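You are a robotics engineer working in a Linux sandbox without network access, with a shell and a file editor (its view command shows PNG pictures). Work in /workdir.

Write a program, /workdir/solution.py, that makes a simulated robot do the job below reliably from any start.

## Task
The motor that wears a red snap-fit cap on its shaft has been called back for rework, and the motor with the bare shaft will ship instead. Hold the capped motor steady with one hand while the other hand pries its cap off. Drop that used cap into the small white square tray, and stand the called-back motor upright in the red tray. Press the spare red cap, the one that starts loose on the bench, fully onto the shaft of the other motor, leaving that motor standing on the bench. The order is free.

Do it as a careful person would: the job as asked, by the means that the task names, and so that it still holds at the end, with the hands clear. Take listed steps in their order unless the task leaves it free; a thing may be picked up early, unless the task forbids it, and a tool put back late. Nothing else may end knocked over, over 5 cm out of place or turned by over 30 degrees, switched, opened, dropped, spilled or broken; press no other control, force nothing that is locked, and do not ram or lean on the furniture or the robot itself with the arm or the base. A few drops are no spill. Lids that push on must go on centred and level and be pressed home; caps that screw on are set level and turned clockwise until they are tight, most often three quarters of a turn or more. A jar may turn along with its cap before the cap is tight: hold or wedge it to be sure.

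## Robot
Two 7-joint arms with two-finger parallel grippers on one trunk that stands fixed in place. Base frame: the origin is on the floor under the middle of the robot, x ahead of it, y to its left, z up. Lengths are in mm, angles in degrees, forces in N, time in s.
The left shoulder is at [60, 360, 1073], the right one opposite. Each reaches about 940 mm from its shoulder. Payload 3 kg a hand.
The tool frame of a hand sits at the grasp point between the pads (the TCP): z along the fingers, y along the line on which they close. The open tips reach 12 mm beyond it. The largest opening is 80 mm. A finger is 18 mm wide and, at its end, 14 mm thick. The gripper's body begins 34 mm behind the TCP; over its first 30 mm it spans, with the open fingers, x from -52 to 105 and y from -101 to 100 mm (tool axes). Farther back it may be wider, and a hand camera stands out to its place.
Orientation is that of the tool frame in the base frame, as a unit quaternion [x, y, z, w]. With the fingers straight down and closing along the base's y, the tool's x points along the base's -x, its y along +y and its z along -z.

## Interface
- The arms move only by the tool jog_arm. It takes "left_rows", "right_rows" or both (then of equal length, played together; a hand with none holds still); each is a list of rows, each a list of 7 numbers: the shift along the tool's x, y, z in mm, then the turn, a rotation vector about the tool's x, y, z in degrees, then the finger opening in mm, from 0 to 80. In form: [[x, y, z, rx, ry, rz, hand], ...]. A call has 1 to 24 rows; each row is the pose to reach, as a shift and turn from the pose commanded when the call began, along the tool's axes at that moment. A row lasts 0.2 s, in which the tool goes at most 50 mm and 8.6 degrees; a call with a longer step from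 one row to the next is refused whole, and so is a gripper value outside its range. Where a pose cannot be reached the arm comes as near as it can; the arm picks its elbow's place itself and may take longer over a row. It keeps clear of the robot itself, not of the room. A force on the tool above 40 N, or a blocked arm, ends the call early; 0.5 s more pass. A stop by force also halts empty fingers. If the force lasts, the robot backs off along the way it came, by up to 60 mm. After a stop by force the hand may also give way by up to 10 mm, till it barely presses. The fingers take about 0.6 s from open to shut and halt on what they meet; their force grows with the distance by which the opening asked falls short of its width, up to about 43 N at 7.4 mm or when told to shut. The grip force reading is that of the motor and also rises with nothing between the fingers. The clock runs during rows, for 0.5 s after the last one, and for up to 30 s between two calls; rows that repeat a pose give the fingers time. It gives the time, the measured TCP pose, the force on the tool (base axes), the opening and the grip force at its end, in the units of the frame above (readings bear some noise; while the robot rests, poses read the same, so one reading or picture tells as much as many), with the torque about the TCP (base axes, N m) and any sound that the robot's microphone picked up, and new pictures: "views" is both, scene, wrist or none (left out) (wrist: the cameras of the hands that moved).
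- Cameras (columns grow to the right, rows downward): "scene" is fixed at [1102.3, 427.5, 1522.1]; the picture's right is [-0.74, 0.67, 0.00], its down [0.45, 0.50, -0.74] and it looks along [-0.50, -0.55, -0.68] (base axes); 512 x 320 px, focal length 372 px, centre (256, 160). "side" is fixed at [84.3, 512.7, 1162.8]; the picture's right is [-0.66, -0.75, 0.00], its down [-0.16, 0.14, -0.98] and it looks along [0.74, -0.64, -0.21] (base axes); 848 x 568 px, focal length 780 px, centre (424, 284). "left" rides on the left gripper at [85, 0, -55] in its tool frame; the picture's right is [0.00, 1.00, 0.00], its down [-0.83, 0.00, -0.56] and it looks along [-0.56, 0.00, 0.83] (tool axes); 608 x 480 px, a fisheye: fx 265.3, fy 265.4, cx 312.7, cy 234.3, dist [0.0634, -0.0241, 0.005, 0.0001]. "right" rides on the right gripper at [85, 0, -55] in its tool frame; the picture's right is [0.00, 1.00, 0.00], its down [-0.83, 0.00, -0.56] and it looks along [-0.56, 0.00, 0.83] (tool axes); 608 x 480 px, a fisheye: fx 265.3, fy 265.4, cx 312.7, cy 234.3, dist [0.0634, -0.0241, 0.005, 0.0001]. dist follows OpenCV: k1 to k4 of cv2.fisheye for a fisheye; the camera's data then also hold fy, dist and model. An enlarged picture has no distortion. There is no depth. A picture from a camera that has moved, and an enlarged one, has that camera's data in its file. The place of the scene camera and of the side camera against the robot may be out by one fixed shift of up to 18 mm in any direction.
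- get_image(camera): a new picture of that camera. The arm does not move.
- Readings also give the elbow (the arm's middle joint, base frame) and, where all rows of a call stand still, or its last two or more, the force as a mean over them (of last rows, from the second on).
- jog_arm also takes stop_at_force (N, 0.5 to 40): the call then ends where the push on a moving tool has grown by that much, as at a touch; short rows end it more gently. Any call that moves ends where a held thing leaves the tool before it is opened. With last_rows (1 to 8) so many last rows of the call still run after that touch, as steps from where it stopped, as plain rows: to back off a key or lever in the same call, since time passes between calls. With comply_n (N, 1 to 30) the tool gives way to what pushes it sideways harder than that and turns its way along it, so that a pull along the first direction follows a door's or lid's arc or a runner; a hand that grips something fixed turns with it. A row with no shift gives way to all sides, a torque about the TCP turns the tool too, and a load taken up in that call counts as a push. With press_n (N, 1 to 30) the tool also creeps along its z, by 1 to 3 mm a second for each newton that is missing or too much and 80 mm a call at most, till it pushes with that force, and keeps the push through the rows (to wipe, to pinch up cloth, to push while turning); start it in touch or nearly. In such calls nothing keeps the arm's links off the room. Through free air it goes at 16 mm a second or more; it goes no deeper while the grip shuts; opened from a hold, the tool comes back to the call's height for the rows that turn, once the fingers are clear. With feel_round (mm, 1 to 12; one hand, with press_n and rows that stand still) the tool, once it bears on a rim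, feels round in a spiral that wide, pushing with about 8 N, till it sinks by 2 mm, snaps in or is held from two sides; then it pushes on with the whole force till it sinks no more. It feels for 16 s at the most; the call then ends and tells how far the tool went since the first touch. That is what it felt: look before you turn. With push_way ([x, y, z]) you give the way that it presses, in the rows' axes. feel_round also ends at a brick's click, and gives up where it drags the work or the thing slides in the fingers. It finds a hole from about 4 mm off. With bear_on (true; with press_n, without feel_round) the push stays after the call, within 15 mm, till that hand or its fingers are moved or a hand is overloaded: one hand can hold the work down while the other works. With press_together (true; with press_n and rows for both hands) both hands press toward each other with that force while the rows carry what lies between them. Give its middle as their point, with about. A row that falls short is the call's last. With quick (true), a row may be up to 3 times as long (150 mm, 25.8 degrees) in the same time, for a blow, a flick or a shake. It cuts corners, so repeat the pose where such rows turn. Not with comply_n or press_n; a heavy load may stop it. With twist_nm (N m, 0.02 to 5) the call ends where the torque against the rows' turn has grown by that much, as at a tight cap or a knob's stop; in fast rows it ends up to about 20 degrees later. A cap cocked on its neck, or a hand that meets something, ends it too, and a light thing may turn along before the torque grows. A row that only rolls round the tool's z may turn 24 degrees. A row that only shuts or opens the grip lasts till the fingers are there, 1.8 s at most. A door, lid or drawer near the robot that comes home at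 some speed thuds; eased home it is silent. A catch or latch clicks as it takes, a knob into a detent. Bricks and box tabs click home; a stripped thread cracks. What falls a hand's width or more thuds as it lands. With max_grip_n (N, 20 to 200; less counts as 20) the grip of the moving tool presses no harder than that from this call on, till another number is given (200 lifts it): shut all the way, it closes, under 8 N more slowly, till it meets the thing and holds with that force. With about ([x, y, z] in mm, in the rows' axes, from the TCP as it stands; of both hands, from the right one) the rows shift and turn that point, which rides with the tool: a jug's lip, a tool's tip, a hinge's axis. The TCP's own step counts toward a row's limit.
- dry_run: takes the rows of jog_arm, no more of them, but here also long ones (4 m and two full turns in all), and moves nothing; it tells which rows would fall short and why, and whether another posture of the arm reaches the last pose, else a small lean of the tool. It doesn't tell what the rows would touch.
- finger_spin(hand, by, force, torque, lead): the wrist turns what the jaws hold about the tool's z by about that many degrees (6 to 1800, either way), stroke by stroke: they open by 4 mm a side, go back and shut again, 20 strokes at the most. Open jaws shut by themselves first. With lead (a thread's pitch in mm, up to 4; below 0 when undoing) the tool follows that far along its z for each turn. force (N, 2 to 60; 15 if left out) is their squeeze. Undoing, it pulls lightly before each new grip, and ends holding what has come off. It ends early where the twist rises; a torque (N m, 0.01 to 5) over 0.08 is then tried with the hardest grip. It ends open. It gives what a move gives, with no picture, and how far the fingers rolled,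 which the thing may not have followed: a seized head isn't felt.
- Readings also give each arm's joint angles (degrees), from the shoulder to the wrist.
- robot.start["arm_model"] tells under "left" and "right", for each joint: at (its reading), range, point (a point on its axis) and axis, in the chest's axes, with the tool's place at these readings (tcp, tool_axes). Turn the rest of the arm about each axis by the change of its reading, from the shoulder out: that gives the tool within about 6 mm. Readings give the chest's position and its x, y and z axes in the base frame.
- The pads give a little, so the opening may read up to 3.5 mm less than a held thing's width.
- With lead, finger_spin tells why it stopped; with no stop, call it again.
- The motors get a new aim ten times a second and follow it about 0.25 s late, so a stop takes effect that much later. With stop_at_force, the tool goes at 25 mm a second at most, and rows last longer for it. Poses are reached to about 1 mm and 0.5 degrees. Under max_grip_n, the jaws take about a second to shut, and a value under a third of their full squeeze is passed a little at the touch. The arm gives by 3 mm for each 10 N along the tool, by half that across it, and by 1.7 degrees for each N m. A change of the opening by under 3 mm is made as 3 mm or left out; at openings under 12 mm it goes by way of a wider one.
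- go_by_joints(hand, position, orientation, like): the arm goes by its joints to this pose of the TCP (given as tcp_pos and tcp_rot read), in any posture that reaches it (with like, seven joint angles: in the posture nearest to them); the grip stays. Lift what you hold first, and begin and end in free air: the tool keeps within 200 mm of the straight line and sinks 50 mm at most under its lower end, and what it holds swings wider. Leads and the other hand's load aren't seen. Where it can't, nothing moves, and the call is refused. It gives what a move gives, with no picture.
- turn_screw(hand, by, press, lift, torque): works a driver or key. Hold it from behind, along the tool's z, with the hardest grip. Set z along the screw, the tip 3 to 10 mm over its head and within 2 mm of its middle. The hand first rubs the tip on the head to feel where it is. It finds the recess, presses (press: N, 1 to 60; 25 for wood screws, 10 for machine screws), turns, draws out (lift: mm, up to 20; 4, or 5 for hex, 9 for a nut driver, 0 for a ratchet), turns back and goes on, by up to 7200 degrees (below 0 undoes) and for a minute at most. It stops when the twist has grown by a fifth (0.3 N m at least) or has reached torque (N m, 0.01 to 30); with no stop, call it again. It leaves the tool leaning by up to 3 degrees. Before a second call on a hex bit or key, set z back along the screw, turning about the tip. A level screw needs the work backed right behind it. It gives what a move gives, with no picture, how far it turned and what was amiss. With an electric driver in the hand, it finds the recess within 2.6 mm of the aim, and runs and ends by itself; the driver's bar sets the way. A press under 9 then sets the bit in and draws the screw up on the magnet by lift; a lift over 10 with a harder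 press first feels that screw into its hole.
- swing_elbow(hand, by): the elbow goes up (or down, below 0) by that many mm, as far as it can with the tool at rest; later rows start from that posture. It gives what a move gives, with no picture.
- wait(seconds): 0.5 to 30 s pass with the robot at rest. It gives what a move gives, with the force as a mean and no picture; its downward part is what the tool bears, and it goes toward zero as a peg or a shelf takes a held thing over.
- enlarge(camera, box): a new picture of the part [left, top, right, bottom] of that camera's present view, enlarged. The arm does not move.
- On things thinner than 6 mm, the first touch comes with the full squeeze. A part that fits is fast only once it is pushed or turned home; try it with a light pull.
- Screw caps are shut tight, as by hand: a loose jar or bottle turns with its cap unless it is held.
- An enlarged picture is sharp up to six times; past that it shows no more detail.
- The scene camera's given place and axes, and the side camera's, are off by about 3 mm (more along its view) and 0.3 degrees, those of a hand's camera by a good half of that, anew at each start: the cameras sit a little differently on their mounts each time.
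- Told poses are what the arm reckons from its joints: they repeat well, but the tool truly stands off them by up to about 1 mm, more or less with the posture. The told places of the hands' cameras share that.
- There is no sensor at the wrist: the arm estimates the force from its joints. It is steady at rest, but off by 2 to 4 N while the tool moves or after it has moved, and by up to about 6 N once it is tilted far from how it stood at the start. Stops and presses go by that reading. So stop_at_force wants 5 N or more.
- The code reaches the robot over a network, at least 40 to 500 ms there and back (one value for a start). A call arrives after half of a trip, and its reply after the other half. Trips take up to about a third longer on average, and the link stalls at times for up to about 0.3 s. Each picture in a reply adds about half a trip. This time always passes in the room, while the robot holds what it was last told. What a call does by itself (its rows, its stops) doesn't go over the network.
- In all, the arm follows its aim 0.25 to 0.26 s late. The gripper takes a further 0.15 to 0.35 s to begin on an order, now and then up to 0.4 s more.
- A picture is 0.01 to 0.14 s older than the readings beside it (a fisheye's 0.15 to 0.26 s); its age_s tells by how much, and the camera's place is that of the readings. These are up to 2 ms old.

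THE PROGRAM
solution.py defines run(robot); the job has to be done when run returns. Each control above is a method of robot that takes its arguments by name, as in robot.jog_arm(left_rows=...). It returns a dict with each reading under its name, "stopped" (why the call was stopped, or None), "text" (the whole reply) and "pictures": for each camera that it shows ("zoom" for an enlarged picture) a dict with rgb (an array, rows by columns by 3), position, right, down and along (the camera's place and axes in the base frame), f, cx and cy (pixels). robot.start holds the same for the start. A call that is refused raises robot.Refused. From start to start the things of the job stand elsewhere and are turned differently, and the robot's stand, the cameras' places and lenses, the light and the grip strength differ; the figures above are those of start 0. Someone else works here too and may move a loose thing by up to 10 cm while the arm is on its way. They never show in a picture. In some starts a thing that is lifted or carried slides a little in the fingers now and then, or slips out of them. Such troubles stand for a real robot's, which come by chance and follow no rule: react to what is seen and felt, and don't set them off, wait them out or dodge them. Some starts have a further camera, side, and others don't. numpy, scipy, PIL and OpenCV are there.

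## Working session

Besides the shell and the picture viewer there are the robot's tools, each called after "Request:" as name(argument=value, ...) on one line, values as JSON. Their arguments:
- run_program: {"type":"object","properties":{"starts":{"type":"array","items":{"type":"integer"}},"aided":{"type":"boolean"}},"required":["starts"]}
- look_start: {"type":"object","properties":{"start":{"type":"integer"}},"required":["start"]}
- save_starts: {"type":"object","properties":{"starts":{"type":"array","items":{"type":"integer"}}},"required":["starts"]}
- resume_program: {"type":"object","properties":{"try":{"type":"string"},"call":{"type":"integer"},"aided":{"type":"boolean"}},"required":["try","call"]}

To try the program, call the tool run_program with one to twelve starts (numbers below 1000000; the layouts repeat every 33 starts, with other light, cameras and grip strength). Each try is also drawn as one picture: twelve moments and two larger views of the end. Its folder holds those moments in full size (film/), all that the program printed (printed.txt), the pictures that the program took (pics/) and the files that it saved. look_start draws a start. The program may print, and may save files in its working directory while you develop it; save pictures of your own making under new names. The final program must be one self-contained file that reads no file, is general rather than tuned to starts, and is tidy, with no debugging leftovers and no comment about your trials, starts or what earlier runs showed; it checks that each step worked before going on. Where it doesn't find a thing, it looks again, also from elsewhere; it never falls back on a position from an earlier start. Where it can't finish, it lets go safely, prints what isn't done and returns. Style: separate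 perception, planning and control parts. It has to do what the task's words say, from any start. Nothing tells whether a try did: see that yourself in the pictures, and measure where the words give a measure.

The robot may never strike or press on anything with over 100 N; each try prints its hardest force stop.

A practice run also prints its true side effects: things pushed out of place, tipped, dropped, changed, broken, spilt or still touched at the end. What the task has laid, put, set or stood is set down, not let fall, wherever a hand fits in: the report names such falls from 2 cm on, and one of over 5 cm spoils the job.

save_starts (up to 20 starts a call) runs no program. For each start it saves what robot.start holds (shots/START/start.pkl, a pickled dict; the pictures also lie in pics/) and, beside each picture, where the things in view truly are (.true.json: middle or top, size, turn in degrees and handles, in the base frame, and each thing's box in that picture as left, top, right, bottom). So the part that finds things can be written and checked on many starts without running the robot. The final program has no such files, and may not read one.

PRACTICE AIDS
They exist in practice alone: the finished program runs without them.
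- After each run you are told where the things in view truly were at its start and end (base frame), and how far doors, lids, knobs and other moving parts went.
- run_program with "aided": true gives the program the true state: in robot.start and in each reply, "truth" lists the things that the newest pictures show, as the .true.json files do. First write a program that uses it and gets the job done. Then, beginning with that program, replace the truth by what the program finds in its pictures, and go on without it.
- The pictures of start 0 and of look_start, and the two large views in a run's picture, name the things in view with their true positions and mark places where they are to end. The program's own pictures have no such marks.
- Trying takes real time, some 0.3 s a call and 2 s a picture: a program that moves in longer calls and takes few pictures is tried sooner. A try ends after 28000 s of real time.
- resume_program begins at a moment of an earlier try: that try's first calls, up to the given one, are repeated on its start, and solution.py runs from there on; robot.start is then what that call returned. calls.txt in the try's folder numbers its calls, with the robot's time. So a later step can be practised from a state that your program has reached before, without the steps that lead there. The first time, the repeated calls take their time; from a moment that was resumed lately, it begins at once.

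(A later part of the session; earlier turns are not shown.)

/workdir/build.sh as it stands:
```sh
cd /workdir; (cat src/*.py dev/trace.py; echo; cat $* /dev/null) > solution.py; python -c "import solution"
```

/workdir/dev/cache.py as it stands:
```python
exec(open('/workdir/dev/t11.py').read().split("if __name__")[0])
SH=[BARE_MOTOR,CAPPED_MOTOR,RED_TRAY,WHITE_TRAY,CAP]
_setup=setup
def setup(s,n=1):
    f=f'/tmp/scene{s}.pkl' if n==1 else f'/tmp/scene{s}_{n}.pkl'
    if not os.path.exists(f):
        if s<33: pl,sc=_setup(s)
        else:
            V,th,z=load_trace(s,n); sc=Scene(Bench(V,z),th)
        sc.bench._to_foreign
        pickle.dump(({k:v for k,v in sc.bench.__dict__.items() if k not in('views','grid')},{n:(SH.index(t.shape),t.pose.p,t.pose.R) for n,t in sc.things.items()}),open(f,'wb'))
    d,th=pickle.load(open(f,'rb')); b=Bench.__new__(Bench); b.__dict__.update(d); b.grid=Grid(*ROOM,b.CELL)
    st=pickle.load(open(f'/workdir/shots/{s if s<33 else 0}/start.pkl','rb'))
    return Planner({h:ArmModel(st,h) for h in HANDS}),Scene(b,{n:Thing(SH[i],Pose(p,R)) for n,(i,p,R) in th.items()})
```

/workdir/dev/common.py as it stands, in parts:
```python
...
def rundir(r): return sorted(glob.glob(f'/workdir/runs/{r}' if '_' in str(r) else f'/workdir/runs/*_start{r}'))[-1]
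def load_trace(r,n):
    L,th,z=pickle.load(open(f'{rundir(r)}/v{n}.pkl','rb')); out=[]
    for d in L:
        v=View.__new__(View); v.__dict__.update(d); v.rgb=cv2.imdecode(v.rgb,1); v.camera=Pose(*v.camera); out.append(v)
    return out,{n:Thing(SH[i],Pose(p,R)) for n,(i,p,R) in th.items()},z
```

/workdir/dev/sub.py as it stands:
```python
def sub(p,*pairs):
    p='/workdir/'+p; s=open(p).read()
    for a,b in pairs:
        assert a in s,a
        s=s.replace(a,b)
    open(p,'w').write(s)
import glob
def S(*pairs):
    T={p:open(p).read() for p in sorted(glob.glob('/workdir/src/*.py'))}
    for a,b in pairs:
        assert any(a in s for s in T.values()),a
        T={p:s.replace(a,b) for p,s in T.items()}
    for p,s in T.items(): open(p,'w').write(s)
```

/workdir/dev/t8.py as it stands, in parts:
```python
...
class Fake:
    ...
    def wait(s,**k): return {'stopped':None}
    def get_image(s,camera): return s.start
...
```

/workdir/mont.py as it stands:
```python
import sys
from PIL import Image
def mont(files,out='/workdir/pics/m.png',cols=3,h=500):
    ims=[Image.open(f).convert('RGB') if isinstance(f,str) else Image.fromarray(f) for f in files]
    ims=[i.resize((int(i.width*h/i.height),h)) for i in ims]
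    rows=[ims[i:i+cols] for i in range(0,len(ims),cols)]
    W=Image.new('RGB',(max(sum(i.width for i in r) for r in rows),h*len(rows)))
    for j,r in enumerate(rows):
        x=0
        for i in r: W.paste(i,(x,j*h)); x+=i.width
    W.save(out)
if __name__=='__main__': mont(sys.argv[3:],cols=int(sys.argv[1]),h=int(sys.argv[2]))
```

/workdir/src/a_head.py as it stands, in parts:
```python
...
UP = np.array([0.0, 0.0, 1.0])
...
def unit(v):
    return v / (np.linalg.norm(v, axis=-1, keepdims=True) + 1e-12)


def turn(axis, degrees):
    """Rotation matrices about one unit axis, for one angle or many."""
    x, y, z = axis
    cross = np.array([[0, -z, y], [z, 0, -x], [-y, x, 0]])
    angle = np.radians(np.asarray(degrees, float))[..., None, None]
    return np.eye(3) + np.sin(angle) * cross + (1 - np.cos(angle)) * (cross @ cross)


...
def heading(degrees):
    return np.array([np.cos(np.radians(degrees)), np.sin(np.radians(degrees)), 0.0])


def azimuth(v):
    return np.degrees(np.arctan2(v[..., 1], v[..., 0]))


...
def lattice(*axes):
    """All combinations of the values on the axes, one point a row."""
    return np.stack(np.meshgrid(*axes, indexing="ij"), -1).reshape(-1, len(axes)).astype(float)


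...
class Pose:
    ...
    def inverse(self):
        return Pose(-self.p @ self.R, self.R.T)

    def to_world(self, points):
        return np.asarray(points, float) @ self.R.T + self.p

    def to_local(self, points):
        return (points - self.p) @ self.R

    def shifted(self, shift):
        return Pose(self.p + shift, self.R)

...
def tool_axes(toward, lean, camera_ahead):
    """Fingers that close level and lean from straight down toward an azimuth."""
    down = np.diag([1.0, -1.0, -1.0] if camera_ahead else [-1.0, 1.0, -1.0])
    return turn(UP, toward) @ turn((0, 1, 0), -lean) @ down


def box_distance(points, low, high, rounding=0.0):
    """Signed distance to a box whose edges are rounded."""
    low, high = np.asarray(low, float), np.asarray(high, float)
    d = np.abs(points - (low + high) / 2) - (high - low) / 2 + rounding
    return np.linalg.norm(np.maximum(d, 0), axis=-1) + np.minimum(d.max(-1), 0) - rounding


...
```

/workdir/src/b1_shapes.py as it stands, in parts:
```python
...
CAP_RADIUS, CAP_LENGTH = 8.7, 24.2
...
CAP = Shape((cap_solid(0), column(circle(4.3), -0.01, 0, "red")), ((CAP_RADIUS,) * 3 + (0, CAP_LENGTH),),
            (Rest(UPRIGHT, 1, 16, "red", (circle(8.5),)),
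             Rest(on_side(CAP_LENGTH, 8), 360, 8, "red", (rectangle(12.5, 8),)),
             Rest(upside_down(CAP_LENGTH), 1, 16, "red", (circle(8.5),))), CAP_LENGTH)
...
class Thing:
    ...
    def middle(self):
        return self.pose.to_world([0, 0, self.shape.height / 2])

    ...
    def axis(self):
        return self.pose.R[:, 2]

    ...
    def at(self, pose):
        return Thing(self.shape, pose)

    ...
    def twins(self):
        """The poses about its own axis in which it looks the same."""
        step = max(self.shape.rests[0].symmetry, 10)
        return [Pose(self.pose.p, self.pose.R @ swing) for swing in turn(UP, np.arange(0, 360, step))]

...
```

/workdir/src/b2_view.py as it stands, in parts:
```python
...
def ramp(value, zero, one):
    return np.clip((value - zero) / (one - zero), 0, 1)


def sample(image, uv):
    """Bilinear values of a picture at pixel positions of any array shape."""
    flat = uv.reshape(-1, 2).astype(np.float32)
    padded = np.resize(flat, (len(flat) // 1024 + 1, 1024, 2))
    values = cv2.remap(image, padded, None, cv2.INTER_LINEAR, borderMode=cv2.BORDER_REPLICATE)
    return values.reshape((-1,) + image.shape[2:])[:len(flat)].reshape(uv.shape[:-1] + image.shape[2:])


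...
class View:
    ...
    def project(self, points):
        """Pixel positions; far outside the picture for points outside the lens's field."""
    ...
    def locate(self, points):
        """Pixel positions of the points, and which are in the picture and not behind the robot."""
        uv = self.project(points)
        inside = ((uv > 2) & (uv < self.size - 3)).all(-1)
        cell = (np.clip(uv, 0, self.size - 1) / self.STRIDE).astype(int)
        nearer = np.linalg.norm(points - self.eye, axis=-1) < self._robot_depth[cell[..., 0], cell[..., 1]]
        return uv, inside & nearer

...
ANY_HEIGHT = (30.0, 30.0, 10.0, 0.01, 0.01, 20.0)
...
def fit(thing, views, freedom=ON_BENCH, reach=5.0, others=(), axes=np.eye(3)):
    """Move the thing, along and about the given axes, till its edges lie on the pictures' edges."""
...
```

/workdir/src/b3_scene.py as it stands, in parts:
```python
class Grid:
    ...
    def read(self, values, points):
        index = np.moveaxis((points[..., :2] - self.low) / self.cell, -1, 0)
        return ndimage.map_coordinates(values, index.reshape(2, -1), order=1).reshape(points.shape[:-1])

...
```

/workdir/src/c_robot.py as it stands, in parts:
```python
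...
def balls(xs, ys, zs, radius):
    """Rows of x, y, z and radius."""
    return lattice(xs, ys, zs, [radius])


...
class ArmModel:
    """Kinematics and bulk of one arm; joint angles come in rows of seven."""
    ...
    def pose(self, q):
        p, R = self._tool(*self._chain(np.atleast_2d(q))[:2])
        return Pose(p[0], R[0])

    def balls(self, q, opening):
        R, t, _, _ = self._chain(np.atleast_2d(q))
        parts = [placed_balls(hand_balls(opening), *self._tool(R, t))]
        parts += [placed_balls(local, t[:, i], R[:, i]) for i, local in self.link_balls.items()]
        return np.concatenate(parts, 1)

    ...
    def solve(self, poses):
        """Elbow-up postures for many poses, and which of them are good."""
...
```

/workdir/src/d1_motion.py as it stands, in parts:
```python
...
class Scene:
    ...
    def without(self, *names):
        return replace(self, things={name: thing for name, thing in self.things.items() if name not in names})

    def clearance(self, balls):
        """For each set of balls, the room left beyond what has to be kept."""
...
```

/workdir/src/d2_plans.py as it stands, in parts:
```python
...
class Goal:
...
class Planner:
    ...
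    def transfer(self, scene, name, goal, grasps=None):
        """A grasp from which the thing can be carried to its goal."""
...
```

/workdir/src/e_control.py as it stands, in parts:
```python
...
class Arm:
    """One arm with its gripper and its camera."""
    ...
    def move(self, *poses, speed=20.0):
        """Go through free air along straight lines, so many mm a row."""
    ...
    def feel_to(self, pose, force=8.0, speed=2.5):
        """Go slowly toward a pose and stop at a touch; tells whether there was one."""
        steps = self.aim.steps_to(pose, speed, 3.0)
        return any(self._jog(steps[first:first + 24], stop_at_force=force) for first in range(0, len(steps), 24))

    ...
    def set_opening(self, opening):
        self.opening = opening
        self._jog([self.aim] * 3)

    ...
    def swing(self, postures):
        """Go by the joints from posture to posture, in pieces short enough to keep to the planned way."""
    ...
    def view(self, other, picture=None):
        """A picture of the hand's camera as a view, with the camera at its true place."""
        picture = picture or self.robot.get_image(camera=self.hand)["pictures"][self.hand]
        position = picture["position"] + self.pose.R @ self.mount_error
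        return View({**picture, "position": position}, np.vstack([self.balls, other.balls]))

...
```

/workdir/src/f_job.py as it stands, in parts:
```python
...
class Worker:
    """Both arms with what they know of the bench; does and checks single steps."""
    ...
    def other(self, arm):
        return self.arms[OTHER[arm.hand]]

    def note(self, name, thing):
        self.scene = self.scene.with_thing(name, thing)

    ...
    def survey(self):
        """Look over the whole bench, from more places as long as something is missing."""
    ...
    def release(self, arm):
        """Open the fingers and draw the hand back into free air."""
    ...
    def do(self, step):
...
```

```bash
cd /workdir && python - <<'E'
import sys; sys.path.insert(0,'dev')
from sub import S
S(('''    """Ways to carry a thing, safest first with their risks: low, upright and far from the edge, in case it slips."""''',
'''    """Ways to carry a thing, safest first with their risks: low, upright, and over open bench."""'''),
('''            risk = np.mean(height + 150 * would_roll + 300 * near_edge * (gone < 1)) + 60 * abs(bow)
''','''            over_trays = sum(ramp(thing.to_hollow(points), 50, 15) for thing in scene.things.values() if thing.shape.hollow)
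            risk = np.mean(height + 150 * would_roll + 300 * (near_edge + over_trays) * (gone < 1)) + 60 * abs(bow)
'''),
('''    def contains(self, other):
        """Whether this tray has the other thing within its walls."""
        return self.upright and bool((np.abs(self.pose.to_local(other.middle)[:2]) < self.shape.hollow).all())
''','''    def to_hollow(self, points):
        """How far the points are beside the inside of this tray."""
        return box_distance(self.pose.to_local(points)[..., :2], np.negative(self.shape.hollow), self.shape.hollow)

    def contains(self, other):
        """Whether this tray has the other thing within its walls."""
        return self.upright and self.to_hollow(other.middle) < 0

    def settled(self, z):
        """The thing as it comes to rest when it is let go on a surface at height z."""
        rest = min(self.shape.rests, key=lambda rest: abs(rest.pose.R[2, 2] - self.axis[2])).pose
        level = np.abs(rest.R[2]).argmin() if abs(rest.R[2, 2]) > 0.5 else 2
        yaw = azimuth(self.pose.R[:, level]) - azimuth(rest.R[:, level])
        return self.at(Pose(np.r_[self.middle[:2], z], turn(UP, yaw)) @ rest)
'''),
('''def on_bench(*things):
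    return Goal(None, lambda _: [(twin, rank / 3) for rank, thing in enumerate(things) for twin in thing.twins()])
''','''def on_bench(*things):
    """The goal of lying like one of these things; a cap that is to lie may be let go with one end still raised."""
    spots = []
    for rank, thing in enumerate(things):
        spots += [(twin, rank / 3) for twin in thing.twins() if abs(twin.R[2, 1]) < 0.4]
        for tilt in (-20, 20) if thing.shape is CAP and not thing.upright else ():
            pivot, R = np.array([8, 0, CAP_LENGTH * (tilt > 0)]), turn((0, 1, 0), tilt)
            spots.append((thing.pose @ Pose(pivot - R @ pivot, R), rank / 3 + 3))
    return Goal(None, lambda _: spots)
'''),
('''        arm.way_out = [station.near.shifted(pose.p - station.pose.p), station.far]
        self.release(arm)

''','''        arm.way_out, name = [station.near.shifted(pose.p - station.pose.p), station.far], arm.load
        self.release(arm)
        if goal.host is None:
            self.note(name, self.scene.things[name].settled(self.scene.bench.z))

'''))
E
export OMP_NUM_THREADS=1; (python dev/mc.py 123_2 99_1 106_2 > /tmp/o1 & python dev/mc.py 105_0 129_2 > /tmp/o2; wait); cat /tmp/o1 /tmp/o2 | cut -c1-200; python - <<'E'
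exec(open('/workdir/dev/cache.py').read())
pl,sc=setup(17); print(sc.bench.z,{n:(t.middle,azimuth(t.pose.R[:,0])) for n,t in sc.things.items()})
E
```

```text
OK  spare [ 725. -149.  821.] [ 0. -0. -1.]  37s start 123_2:
  spare r [ 730. -156.  827.] az125 lean45A h8 c3.3 o34 -> None r [690. -29. 831.] az133 lean25B h8 c5.7 tilt110 z22 roll0.47 top92 34s
  spare l [684. -24. 828.] az-52 lean27B h14 c11.1 o34 -> shipping l [ 632. -159.  915.] az-127 lean82A h14 c2.0 tilt0 z106 roll0.57 top158 2s
OK  used [ 814. -286.  809.] [1.  0.2 0. ]  3s start 99_1:
  used r [ 813. -279.  818.] az-81 lean23A h12 c7.3 o41 -> cup r [ 825. -353.  830.] az-30 lean23A h12 c5.5 tilt90 z30 roll0.38 top77 3s
BAD spare [877.  19. 810.] [0.6 0.8 0. ]  15s start 106_2:
  pry l [715. 200. 871.] az-55 lean67A h67 c2.4 / r [724. 184. 912.] az95 lean60A h17 c1.7 o34 -> cup r [ 813. -122.  833.] az100 lean30A h17 c5.8 tilt30 z31 roll0.00 top184 8s
  rework l [716. 181. 872.] az35 lean38A h67 c1.2 o80 -> tray l [885. 160. 875.] az21 lean38A h67 c2.2 tilt0 z72 roll0.00 top138 3s
  UNDONE 4s
OK  spare [ 800. -211.  818.] [-0.  0. -1.]  75s start 105_0:
  spare r [ 800. -214.  824.] az93 lean45A h8 c2.2 o34 -> None r [698. -10. 821.] az-1 lean25B h8 c6.0 tilt110 z16 roll0.53 top124 42s
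  spare r [706. -10. 823.] az-1 lean10A h14 c2.4 o34 -> None r [694. -10. 823.] az179 lean10A h14 c5.7 tilt110 z18 roll0.00 top58 31s
  spare r [692. -10. 823.] az-1 lean28B h14 c7.7 o34 -> shipping r [ 634. -159.  912.] az119 lean83A h14 c1.2 tilt0 z106 roll0.57 top146 3s
OK  spare [ 827. -206.  813.] [-0.  0. -1.]  53s start 129_2:
  spare r [ 826. -215.  819.] az85 lean45A h8 c3.3 o34 -> None r [639. -10. 823.] az179 lean25B h8 c5.2 tilt110 z22 roll0.55 top136 50s
  spare r [632. -10. 818.] az-1 lean28B h14 c7.3 o34 -> shipping r [ 642. -197.  907.] az-71 lean82A h14 c1.0 tilt0 z106 roll0.56 top146 3s
798.1809912070704 {'tray': (array([543.87, 706.29, 822.24]), np.float64(-46.048616694525464)), 'rework': (array([399.96, 612.4 , 840.18]), np.float64(15.399118033726523)), 'shipping': (array([410.4 , 486.3 , 840.13]), np.float64(75.59311698414002)), 'cup': (array([661.91, 279.17, 816.72]), np.float64(46.0578024515772)), 'spare': (array([681.51, 535.19, 810.83]), np.float64(-2.435014035292926e-05))}
```

```bash
cd /workdir && cat > /tmp/a.py <<'E'
exec(open('/workdir/dev/cache.py').read())
out=[]
def rect(v,t,side):
    hx,hy=t.shape.prisms[0][:2]; h=np.array([hx,hy])[[side%2,1-side%2]]
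    P=lattice([h[0]],np.arange(-110,110,.25),np.arange(50,-5,-.25)).reshape(880,220,3).transpose(1,0,2)@turn(UP,90*side).T
    W=t.pose.to_world(P); s=v.eye-W[110,440]; q=(t.pose.R@heading(90*side))@unit(s)/np.linalg.norm(s)*v.locate(W[::10,::10])[1].mean()**3
    return q,W
for name in ('tray','cup'):
  best={}
  for r in (121,125,126,129,131):
    for f in glob.glob(rundir(r)+'/v*.pkl')[:40]:
        V,th,z=load_trace(r,os.path.basename(f)[1:-4])
        if len(V)>1: continue
        t=th[name]; v=V[0]
        for side in range(4):
            s=v.eye-t.middle
            if (t.pose.R@heading(90*side))@unit(s)<.6: continue
            q,W=rect(v,t,side)
            if q>best.get(side%2,(0,))[0]: best[side%2]=(q,sample(v.rgb,v.project(W)))
  for k,(q,im) in sorted(best.items()):
    im=(255*(im/255.)**.6).astype(np.uint8); im[:12,40::40]=255; im[:25,440]=255; out.append(im)
mont(out,cols=2,h=220)
E
OMP_NUM_THREADS=1 python /tmp/a.py
```

```text
(no output)
```

View /workdir/pics/m.png

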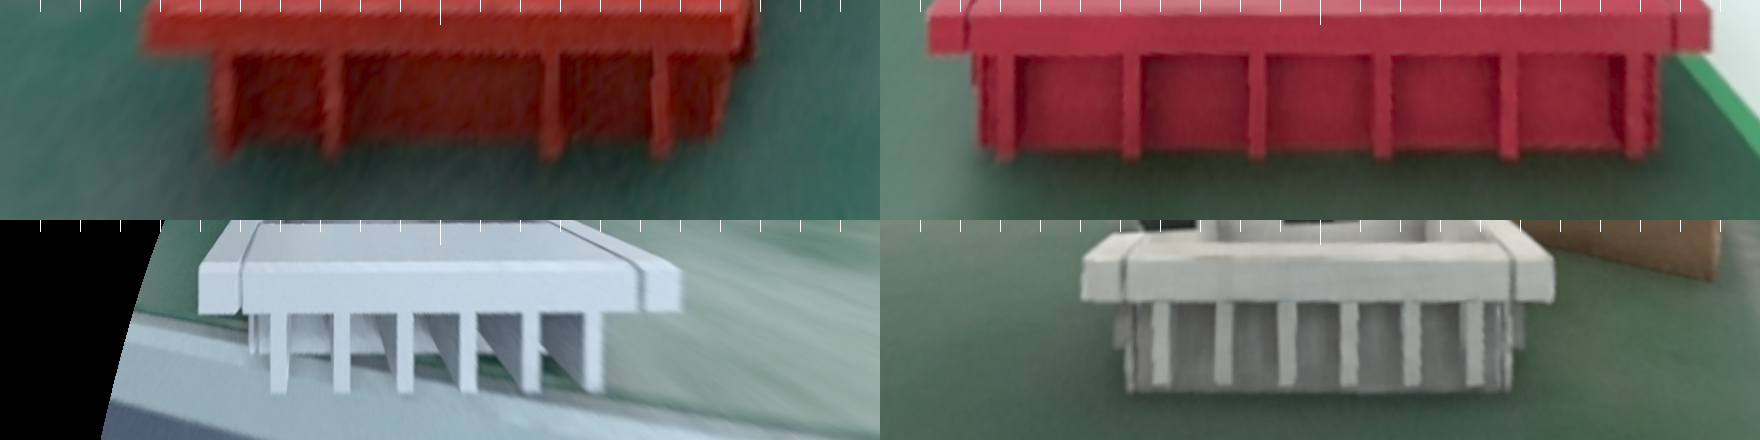

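```bash
cd /workdir && cat > dev/e7.py <<'E'

def run(robot):
    w=Worker(robot); w.survey(); th=w.scene.things; z=w.scene.bench.z
    for name,xy in (('rework',(560,400)),):
        st=w.planner.transfer(w.scene,name,on_bench(*[th[name].at(Pose(np.r_[xy,z],turn(UP,a))) for a in (0,22,45,67)])); w.do(st)
    t=w.scene.things['tray']; arm=w.arms['left']; out=t.pose.R[:,1]*np.sign(t.pose.R[0,1]); az=azimuth(out)
    R=tool_axes(az,35,True); p=np.r_[t.middle[:2],z+27]-out*80; pose=Pose(p,R); far=pose.shifted(130*UP)
    q,ok=arm.model.solve([far]); print(ok,w.scene.without('tray').clearance(arm.model.balls(arm.model.solve([pose])[0],50)))
    w.swing(arm,q[0],w.scene); arm.rest(); v=[arm.view(w.other(arm))]; arm.opening=48; arm.move(pose.shifted(-30*R[:,2]+30*UP)); v.append(arm.view(w.other(arm)))
    t2=fit(t,v,ANY_HEIGHT); print(t2.middle-t.middle); pose=t2.pose@t.pose.inverse()@pose
    arm.move(pose.shifted(-15*out)); print('touch',arm.feel_to(pose,6),arm.pose.p-pose.p); 
    v=arm.view(w.other(arm)); print('moved',fit(t2,[v]).middle-t2.middle)
    arm.set_opening(0); print('width',arm.width,arm.force); arm.view(w.other(arm))
    if arm.width>25:
        hinge=np.r_[t2.middle[:2],z]+75*out; ax=np.cross(UP,out)
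        def at(a): M=turn(ax,a); return Pose(hinge+M@(pose.p-hinge)+min(a,10)*UP-out*a*1.4,M@pose.R)
        for a0 in (0,30,60):
            arm.move(*[at(a) for a in range(a0+5,a0+31,5)],speed=10); print(a0,arm.width,arm.force); arm.view(w.other(arm)); robot.get_image(camera='scene')
        print(arm.feel_to(arm.aim.shifted(-25*UP),6))
    arm.set_opening(50); arm.move(arm.aim.shifted(-40*arm.aim.R[:,2])); arm.rest(); robot.get_image(camera='scene')
E
sh build.sh dev/e7.py
```

```text
(no output)
```

Request:
run_program(starts=[17], aided=true)

```text
start 17: the program ran to its end; ended at 149 s after 59 calls; force stops 0; side effects: none; picture: runs/015_start17/film.png
truly, at the start (base frame, mm): finished motor middle [399.0, 611.0, 842.0], turned 105.0 degrees; shaft cap middle [400.0, 611.0, 904.0], turned 105.0 degrees; white counting cup middle [661.0, 279.0, 820.0], turned -44.0 degrees; red rework tray top [543.0, 704.0, 842.0], turned 134.0 degrees; finished motor middle [410.0, 485.0, 842.0], turned 76.0 degrees; motor shaft middle [411.0, 485.0, 900.0], turned to 0.0 degrees (shut 0.0, open 360.0); red rework tray middle [543.0, 704.0, 824.0], turned 134.0 degrees; shaft cap middle [681.0, 533.0, 813.0], turned 133.0 degrees; packing bench left drawer middle [545.0, 557.0, 690.0], slid to 0.0 (shut 0.0, open 340.0); desiccant sachet middle [486.0, 839.0, 803.0]; front carton flap middle [891.0, 59.0, 990.0], turned to 132.0 degrees (shut 0.0, open 150.0)
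truly, at the end (base frame, mm): finished motor middle [561.0, 400.0, 842.0], turned 0.0 degrees; shaft cap middle [561.0, 399.0, 904.0], turned 0.0 degrees; white counting cup middle [661.0, 279.0, 820.0], turned -44.0 degrees; red rework tray top [551.0, 710.0, 842.0], turned 134.0 degrees; finished motor middle [410.0, 485.0, 842.0], turned 76.0 degrees; red rework tray middle [551.0, 710.0, 824.0], turned 134.0 degrees; motor shaft middle [411.0, 485.0, 900.0], turned to 0.0 degrees (shut 0.0, open 360.0); packing bench left drawer middle [545.0, 557.0, 690.0], slid to 0.0 (shut 0.0, open 340.0); desiccant sachet middle [487.0, 841.0, 803.0]; shaft cap middle [681.0, 533.0, 813.0], turned 133.0 degrees; desiccant sachet middle [573.0, 898.0, 805.0]; test record middle [788.0, 785.0, 801.0], its own corners [[660.0, 776.0, 800.0], [754.0, 661.0, 801.0], [916.0, 793.0, 800.0], [823.0, 908.0, 801.0]], 100% lying open; blow-off box blow button middle [211.0, 955.0, 854.0], slid to -0.0 (shut 0.0, open 4.0)
truly, parts that move: motor shaft turns from 0 (shut) to 360 (open) degrees: 0 at the start, 0 to 0 on the way, 0 at the end; packing bench left drawer slides from 0 (shut) to 340 (open) mm: 0 at the start, 0 to 0 on the way, 0 at the end; front carton flap turns from 0 (shut) to 150 (open) degrees: 132 at the start, 132 to 132 on the way, 132 at the end; back carton flap turns from 0 (shut) to 150 (open) degrees: 135.3 at the start, 135.3 to 135.3 on the way, 135.3 at the end; blow-off box blow button slides from 0 (shut) to 4 (open) mm: -0 at the start, -0 to -0 on the way, -0 at the end; blow-off box power switch turns from 0 (shut) to 90 (open) degrees: 0 at the start, 0 to 0 on the way, 0 at the end
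[ True] [-19.7]
[-1.  -0.6  1. ]
touch False [-0.4  0.1  0. ]
moved [ 0.9  0.5 -0. ]
width 0.0 [-0.7  0.3 -3. ]
```

```bash
cd /workdir && ls runs/015_start17/pics | grep png | tail -5; python - <<'E'
import sys,glob; sys.path.insert(0,'/workdir')
from mont import mont
import numpy as np; from PIL import Image
F=sorted(glob.glob('/workdir/runs/015_start17/pics/*.png'))[-3:]
I=[np.array(Image.open(f).convert('RGB')) for f in F]
mont([I[0][150:420,130:490],I[1][150:420,130:490],I[2]],cols=3,h=480)
E
```

```text
063_left.png
065_left.png
069_left.png
071_left.png
075_scene.png
```

View /workdir/pics/m.png

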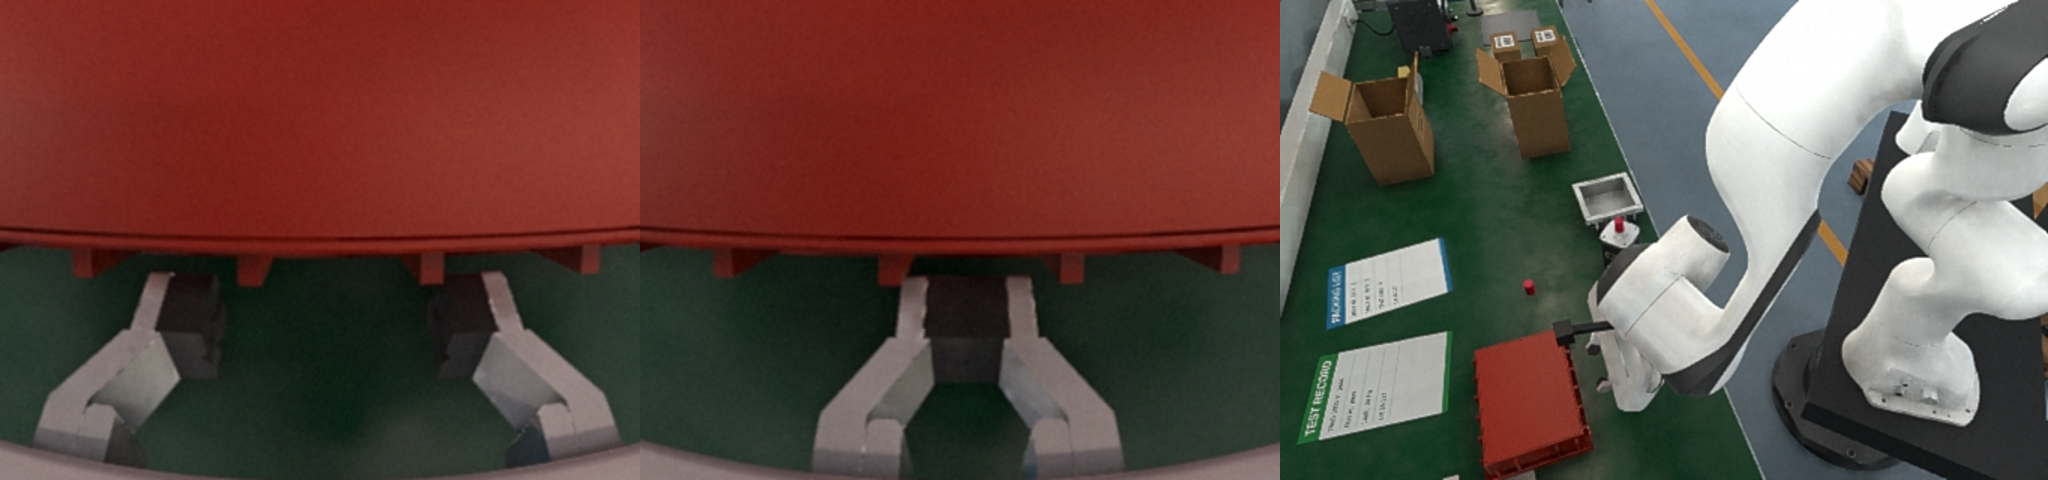

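```bash
cd /workdir && tail -16 runs/015_start17/calls.txt | head -5; cat > dev/e8.py <<'E'

def run(robot):
    st=dict(robot.start); print(list(st))
    rd=dict(robot.wait(seconds=0.5)); z=801.
    arm=Arm.__new__(Arm); arm.robot,arm.hand,arm.readings=robot,'left',rd; arm.aim=arm.pose; arm.opening=50; arm.heard=''
    c=np.array([551,710,z]); out=heading(44); side=heading(-46)
    corner=c-75*out+100*side; d=unit(out-side); az=azimuth(d)
    pose=Pose(corner+d*8+30*UP,tool_axes(az,0,False))
    arm.move(arm.aim.shifted(90*UP)); mid=Pose(arm.aim.p,tool_axes(0,0,True)); arm.move(mid,pose.shifted(90*UP)); arm.move(pose.shifted(35*UP))
    print('touch',arm.feel_to(pose,6),arm.pose.p-pose.p)
    arm.set_opening(0); print('width',arm.width,arm.force); robot.get_image(camera='left')
    if arm.width>5:
        for k in range(5):
            arm.move(arm.aim.shifted(50*UP+d*15*k),speed=8); print(k,arm.width,arm.force); robot.get_image(camera='scene')
E
sh build.sh dev/e8.py
```

```text
44 127.9 s jog_arm
45 130.8 s go_by_joints
46 133.0 s go_by_joints
47 134.2 s wait
48 134.5 s get_image
```

Request:
resume_program(try="015_start17", call=58, aided=true)

```text
start 17: the program crashed; ended at 158 s after 3 calls; force stops 0; side effects: none; picture: runs/016_start17/film.png
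truly, at the start (base frame, mm): finished motor middle [399.0, 611.0, 842.0], turned 105.0 degrees; shaft cap middle [400.0, 611.0, 904.0], turned 105.0 degrees; white counting cup middle [661.0, 279.0, 820.0], turned -44.0 degrees; red rework tray top [543.0, 704.0, 842.0], turned 134.0 degrees; finished motor middle [410.0, 485.0, 842.0], turned 76.0 degrees; motor shaft middle [411.0, 485.0, 900.0], turned to 0.0 degrees (shut 0.0, open 360.0); red rework tray middle [543.0, 704.0, 824.0], turned 134.0 degrees; shaft cap middle [681.0, 533.0, 813.0], turned 133.0 degrees; packing bench left drawer middle [545.0, 557.0, 690.0], slid to 0.0 (shut 0.0, open 340.0); desiccant sachet middle [486.0, 839.0, 803.0]; front carton flap middle [891.0, 59.0, 990.0], turned to 132.0 degrees (shut 0.0, open 150.0)
truly, at the end (base frame, mm): finished motor middle [561.0, 400.0, 842.0], turned 0.0 degrees; shaft cap middle [561.0, 399.0, 904.0], turned 0.0 degrees; white counting cup middle [661.0, 279.0, 820.0], turned -44.0 degrees; red rework tray top [551.0, 710.0, 842.0], turned 134.0 degrees; finished motor middle [410.0, 485.0, 842.0], turned 76.0 degrees; red rework tray middle [551.0, 710.0, 824.0], turned 134.0 degrees; motor shaft middle [411.0, 485.0, 900.0], turned to 0.0 degrees (shut 0.0, open 360.0); shaft cap middle [681.0, 533.0, 813.0], turned 133.0 degrees; packing bench left drawer middle [545.0, 557.0, 690.0], slid to 0.0 (shut 0.0, open 340.0); desiccant sachet middle [487.0, 841.0, 803.0]; desiccant sachet middle [573.0, 898.0, 805.0]; test record middle [788.0, 785.0, 801.0], its own corners [[660.0, 776.0, 800.0], [754.0, 661.0, 801.0], [916.0, 793.0, 800.0], [823.0, 908.0, 801.0]], 100% lying open; desiccant sachet middle [653.0, 973.0, 805.0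]; packing list middle [939.0, 624.0, 801.0], its own corners [[814.0, 593.0, 801.0], [926.0, 496.0, 800.0], [1063.0, 654.0, 801.0], [951.0, 751.0, 801.0]], 100% lying open
truly, parts that move: motor shaft turns from 0 (shut) to 360 (open) degrees: 0 at the start, 0 to 0 on the way, 0 at the end; packing bench left drawer slides from 0 (shut) to 340 (open) mm: 0 at the start, 0 to 0 on the way, 0 at the end; front carton flap turns from 0 (shut) to 150 (open) degrees: 132 at the start, 132 to 132 on the way, 132 at the end; back carton flap turns from 0 (shut) to 150 (open) degrees: 135.3 at the start, 135.3 to 135.3 on the way, 135.3 at the end; blow-off box blow button slides from 0 (shut) to 4 (open) mm: -0 at the start, -0 to -0 on the way, -0 at the end; blow-off box power switch turns from 0 (shut) to 90 (open) degrees: 0 at the start, 0 to 0 on the way, 0 at the end
['stopped', 'text', 't', 'left_tcp_pos', 'left_tcp_rot', 'left_wrist_force', 'left_mean force', 'left_wrist_torque', 'left_gripper_width', 'left_finger_force', 'left_joint angles', 'left_elbow', 'right_tcp_pos', 'right_tcp_rot', 'right_wrist_force', 'right_mean force', 'right_wrist_torque', 'right_gripper_width', 'right_finger_force', 'right_joint angles', 'right_elbow', 'chest position', 'chest axes', 'truth', 'pictures', 'arm_model']
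Traceback (most recent call last):
  File "solution.py", line 2092, in run
    arm.move(arm.aim.shifted(90*UP)); mid=Pose(arm.aim.p,tool_axes(0,0,True)); arm.move(mid,pose.shifted(90*UP)); arm.move(pose.shifted(35*UP))
                                                                               ~~~~~~~~^^^^^^^^^^^^^^^^^^^^^^^^^
  File "solution.py", line 1629, in move
    raise Setback(stopped or f"the {self.hand} hand fell short by {distance:.0f} mm")
<run_path>.Setback: the left hand fell short by 51 mm
```

```bash
cd /workdir && cat > dev/e8.py <<'E'

def run(robot):
    rd=dict(robot.wait(seconds=0.5)); z=801.
    arm=Arm.__new__(Arm); arm.robot,arm.hand,arm.readings=robot,'left',rd; arm.aim=arm.pose; arm.opening=60; arm.heard=''
    arm.model=ArmModel(robot.start,'left')
    c=np.array([551,710,z]); out=heading(44); side=heading(-46)
    corner=c-75*out+100*side; d=unit(out-side); az=azimuth(d)
    arm.move(arm.aim.shifted(120*UP))
    for ahead in (True,False):
        pose=Pose(corner+d*8+30*UP,tool_axes(az,0,ahead)); q,ok=arm.model.solve([pose.shifted(150*UP)]); print(q,ok)
        if ok[0]: break
    arm.swing(q); arm.move(pose.shifted(35*UP))
    print('touch',arm.feel_to(pose,6),arm.pose.p-pose.p)
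    arm.set_opening(0); print('width',arm.width,arm.force); robot.get_image(camera='left')
    if arm.width>5:
        for k in range(5):
            try: arm.move(arm.aim.shifted(50*UP+d*15*k),speed=8)
            except Setback as e: print(e); break
            finally: print(k,arm.width,arm.force); robot.get_image(camera='scene')
E
sh build.sh dev/e8.py
```

```text
(no output)
```

Request:
resume_program(try="015_start17", call=58, aided=true)

```text
start 17: the program ran to its end; ended at 164 s after 7 calls; force stops 0; side effects: none; picture: runs/017_start17/film.png
truly, at the start (base frame, mm): finished motor middle [399.0, 611.0, 842.0], turned 105.0 degrees; shaft cap middle [400.0, 611.0, 904.0], turned 105.0 degrees; white counting cup middle [661.0, 279.0, 820.0], turned -44.0 degrees; red rework tray top [543.0, 704.0, 842.0], turned 134.0 degrees; finished motor middle [410.0, 485.0, 842.0], turned 76.0 degrees; motor shaft middle [411.0, 485.0, 900.0], turned to 0.0 degrees (shut 0.0, open 360.0); red rework tray middle [543.0, 704.0, 824.0], turned 134.0 degrees; shaft cap middle [681.0, 533.0, 813.0], turned 133.0 degrees; packing bench left drawer middle [545.0, 557.0, 690.0], slid to 0.0 (shut 0.0, open 340.0); desiccant sachet middle [486.0, 839.0, 803.0]; front carton flap middle [891.0, 59.0, 990.0], turned to 132.0 degrees (shut 0.0, open 150.0)
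truly, at the end (base frame, mm): finished motor middle [561.0, 400.0, 842.0], turned 0.0 degrees; shaft cap middle [561.0, 399.0, 904.0], turned 0.0 degrees; white counting cup middle [661.0, 279.0, 820.0], turned -44.0 degrees; red rework tray top [549.0, 730.0, 842.0], turned 135.0 degrees; finished motor middle [410.0, 485.0, 842.0], turned 76.0 degrees; shaft cap middle [681.0, 533.0, 813.0], turned 133.0 degrees; red rework tray middle [549.0, 730.0, 824.0], turned 135.0 degrees; packing bench left drawer middle [545.0, 557.0, 690.0], slid to 0.0 (shut 0.0, open 340.0); motor shaft middle [411.0, 485.0, 900.0], turned to 0.0 degrees (shut 0.0, open 360.0); desiccant sachet middle [484.0, 859.0, 803.0]; test record middle [788.0, 785.0, 801.0], its own corners [[660.0, 776.0, 800.0], [754.0, 661.0, 801.0], [916.0, 793.0, 800.0], [823.0, 908.0, 801.0]], 100% lying open; desiccant sachet middle [573.0, 898.0, 805.0]; packing list middle [939.0, 624.0, 801.0], its own corners [[814.0, 593.0, 801.0], [926.0, 496.0, 800.0], [1063.0, 654.0, 801.0], [951.0, 751.0, 801.0]], 100% lying open
truly, parts that move: motor shaft turns from 0 (shut) to 360 (open) degrees: 0 at the start, 0 to 0 on the way, 0 at the end; packing bench left drawer slides from 0 (shut) to 340 (open) mm: 0 at the start, 0 to 0 on the way, 0 at the end; front carton flap turns from 0 (shut) to 150 (open) degrees: 132 at the start, 132 to 132 on the way, 132 at the end; blow-off box blow button slides from 0 (shut) to 4 (open) mm: -0 at the start, -0 to -0 on the way, -0 at the end
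[[ -24.8    7.8   -0.   122.8   -0.    49.4 -115.8]] [ True]
touch False [-0.3  0.5 -0.3]
width 0.0 [ 0.  -0.7 -0.3]
```

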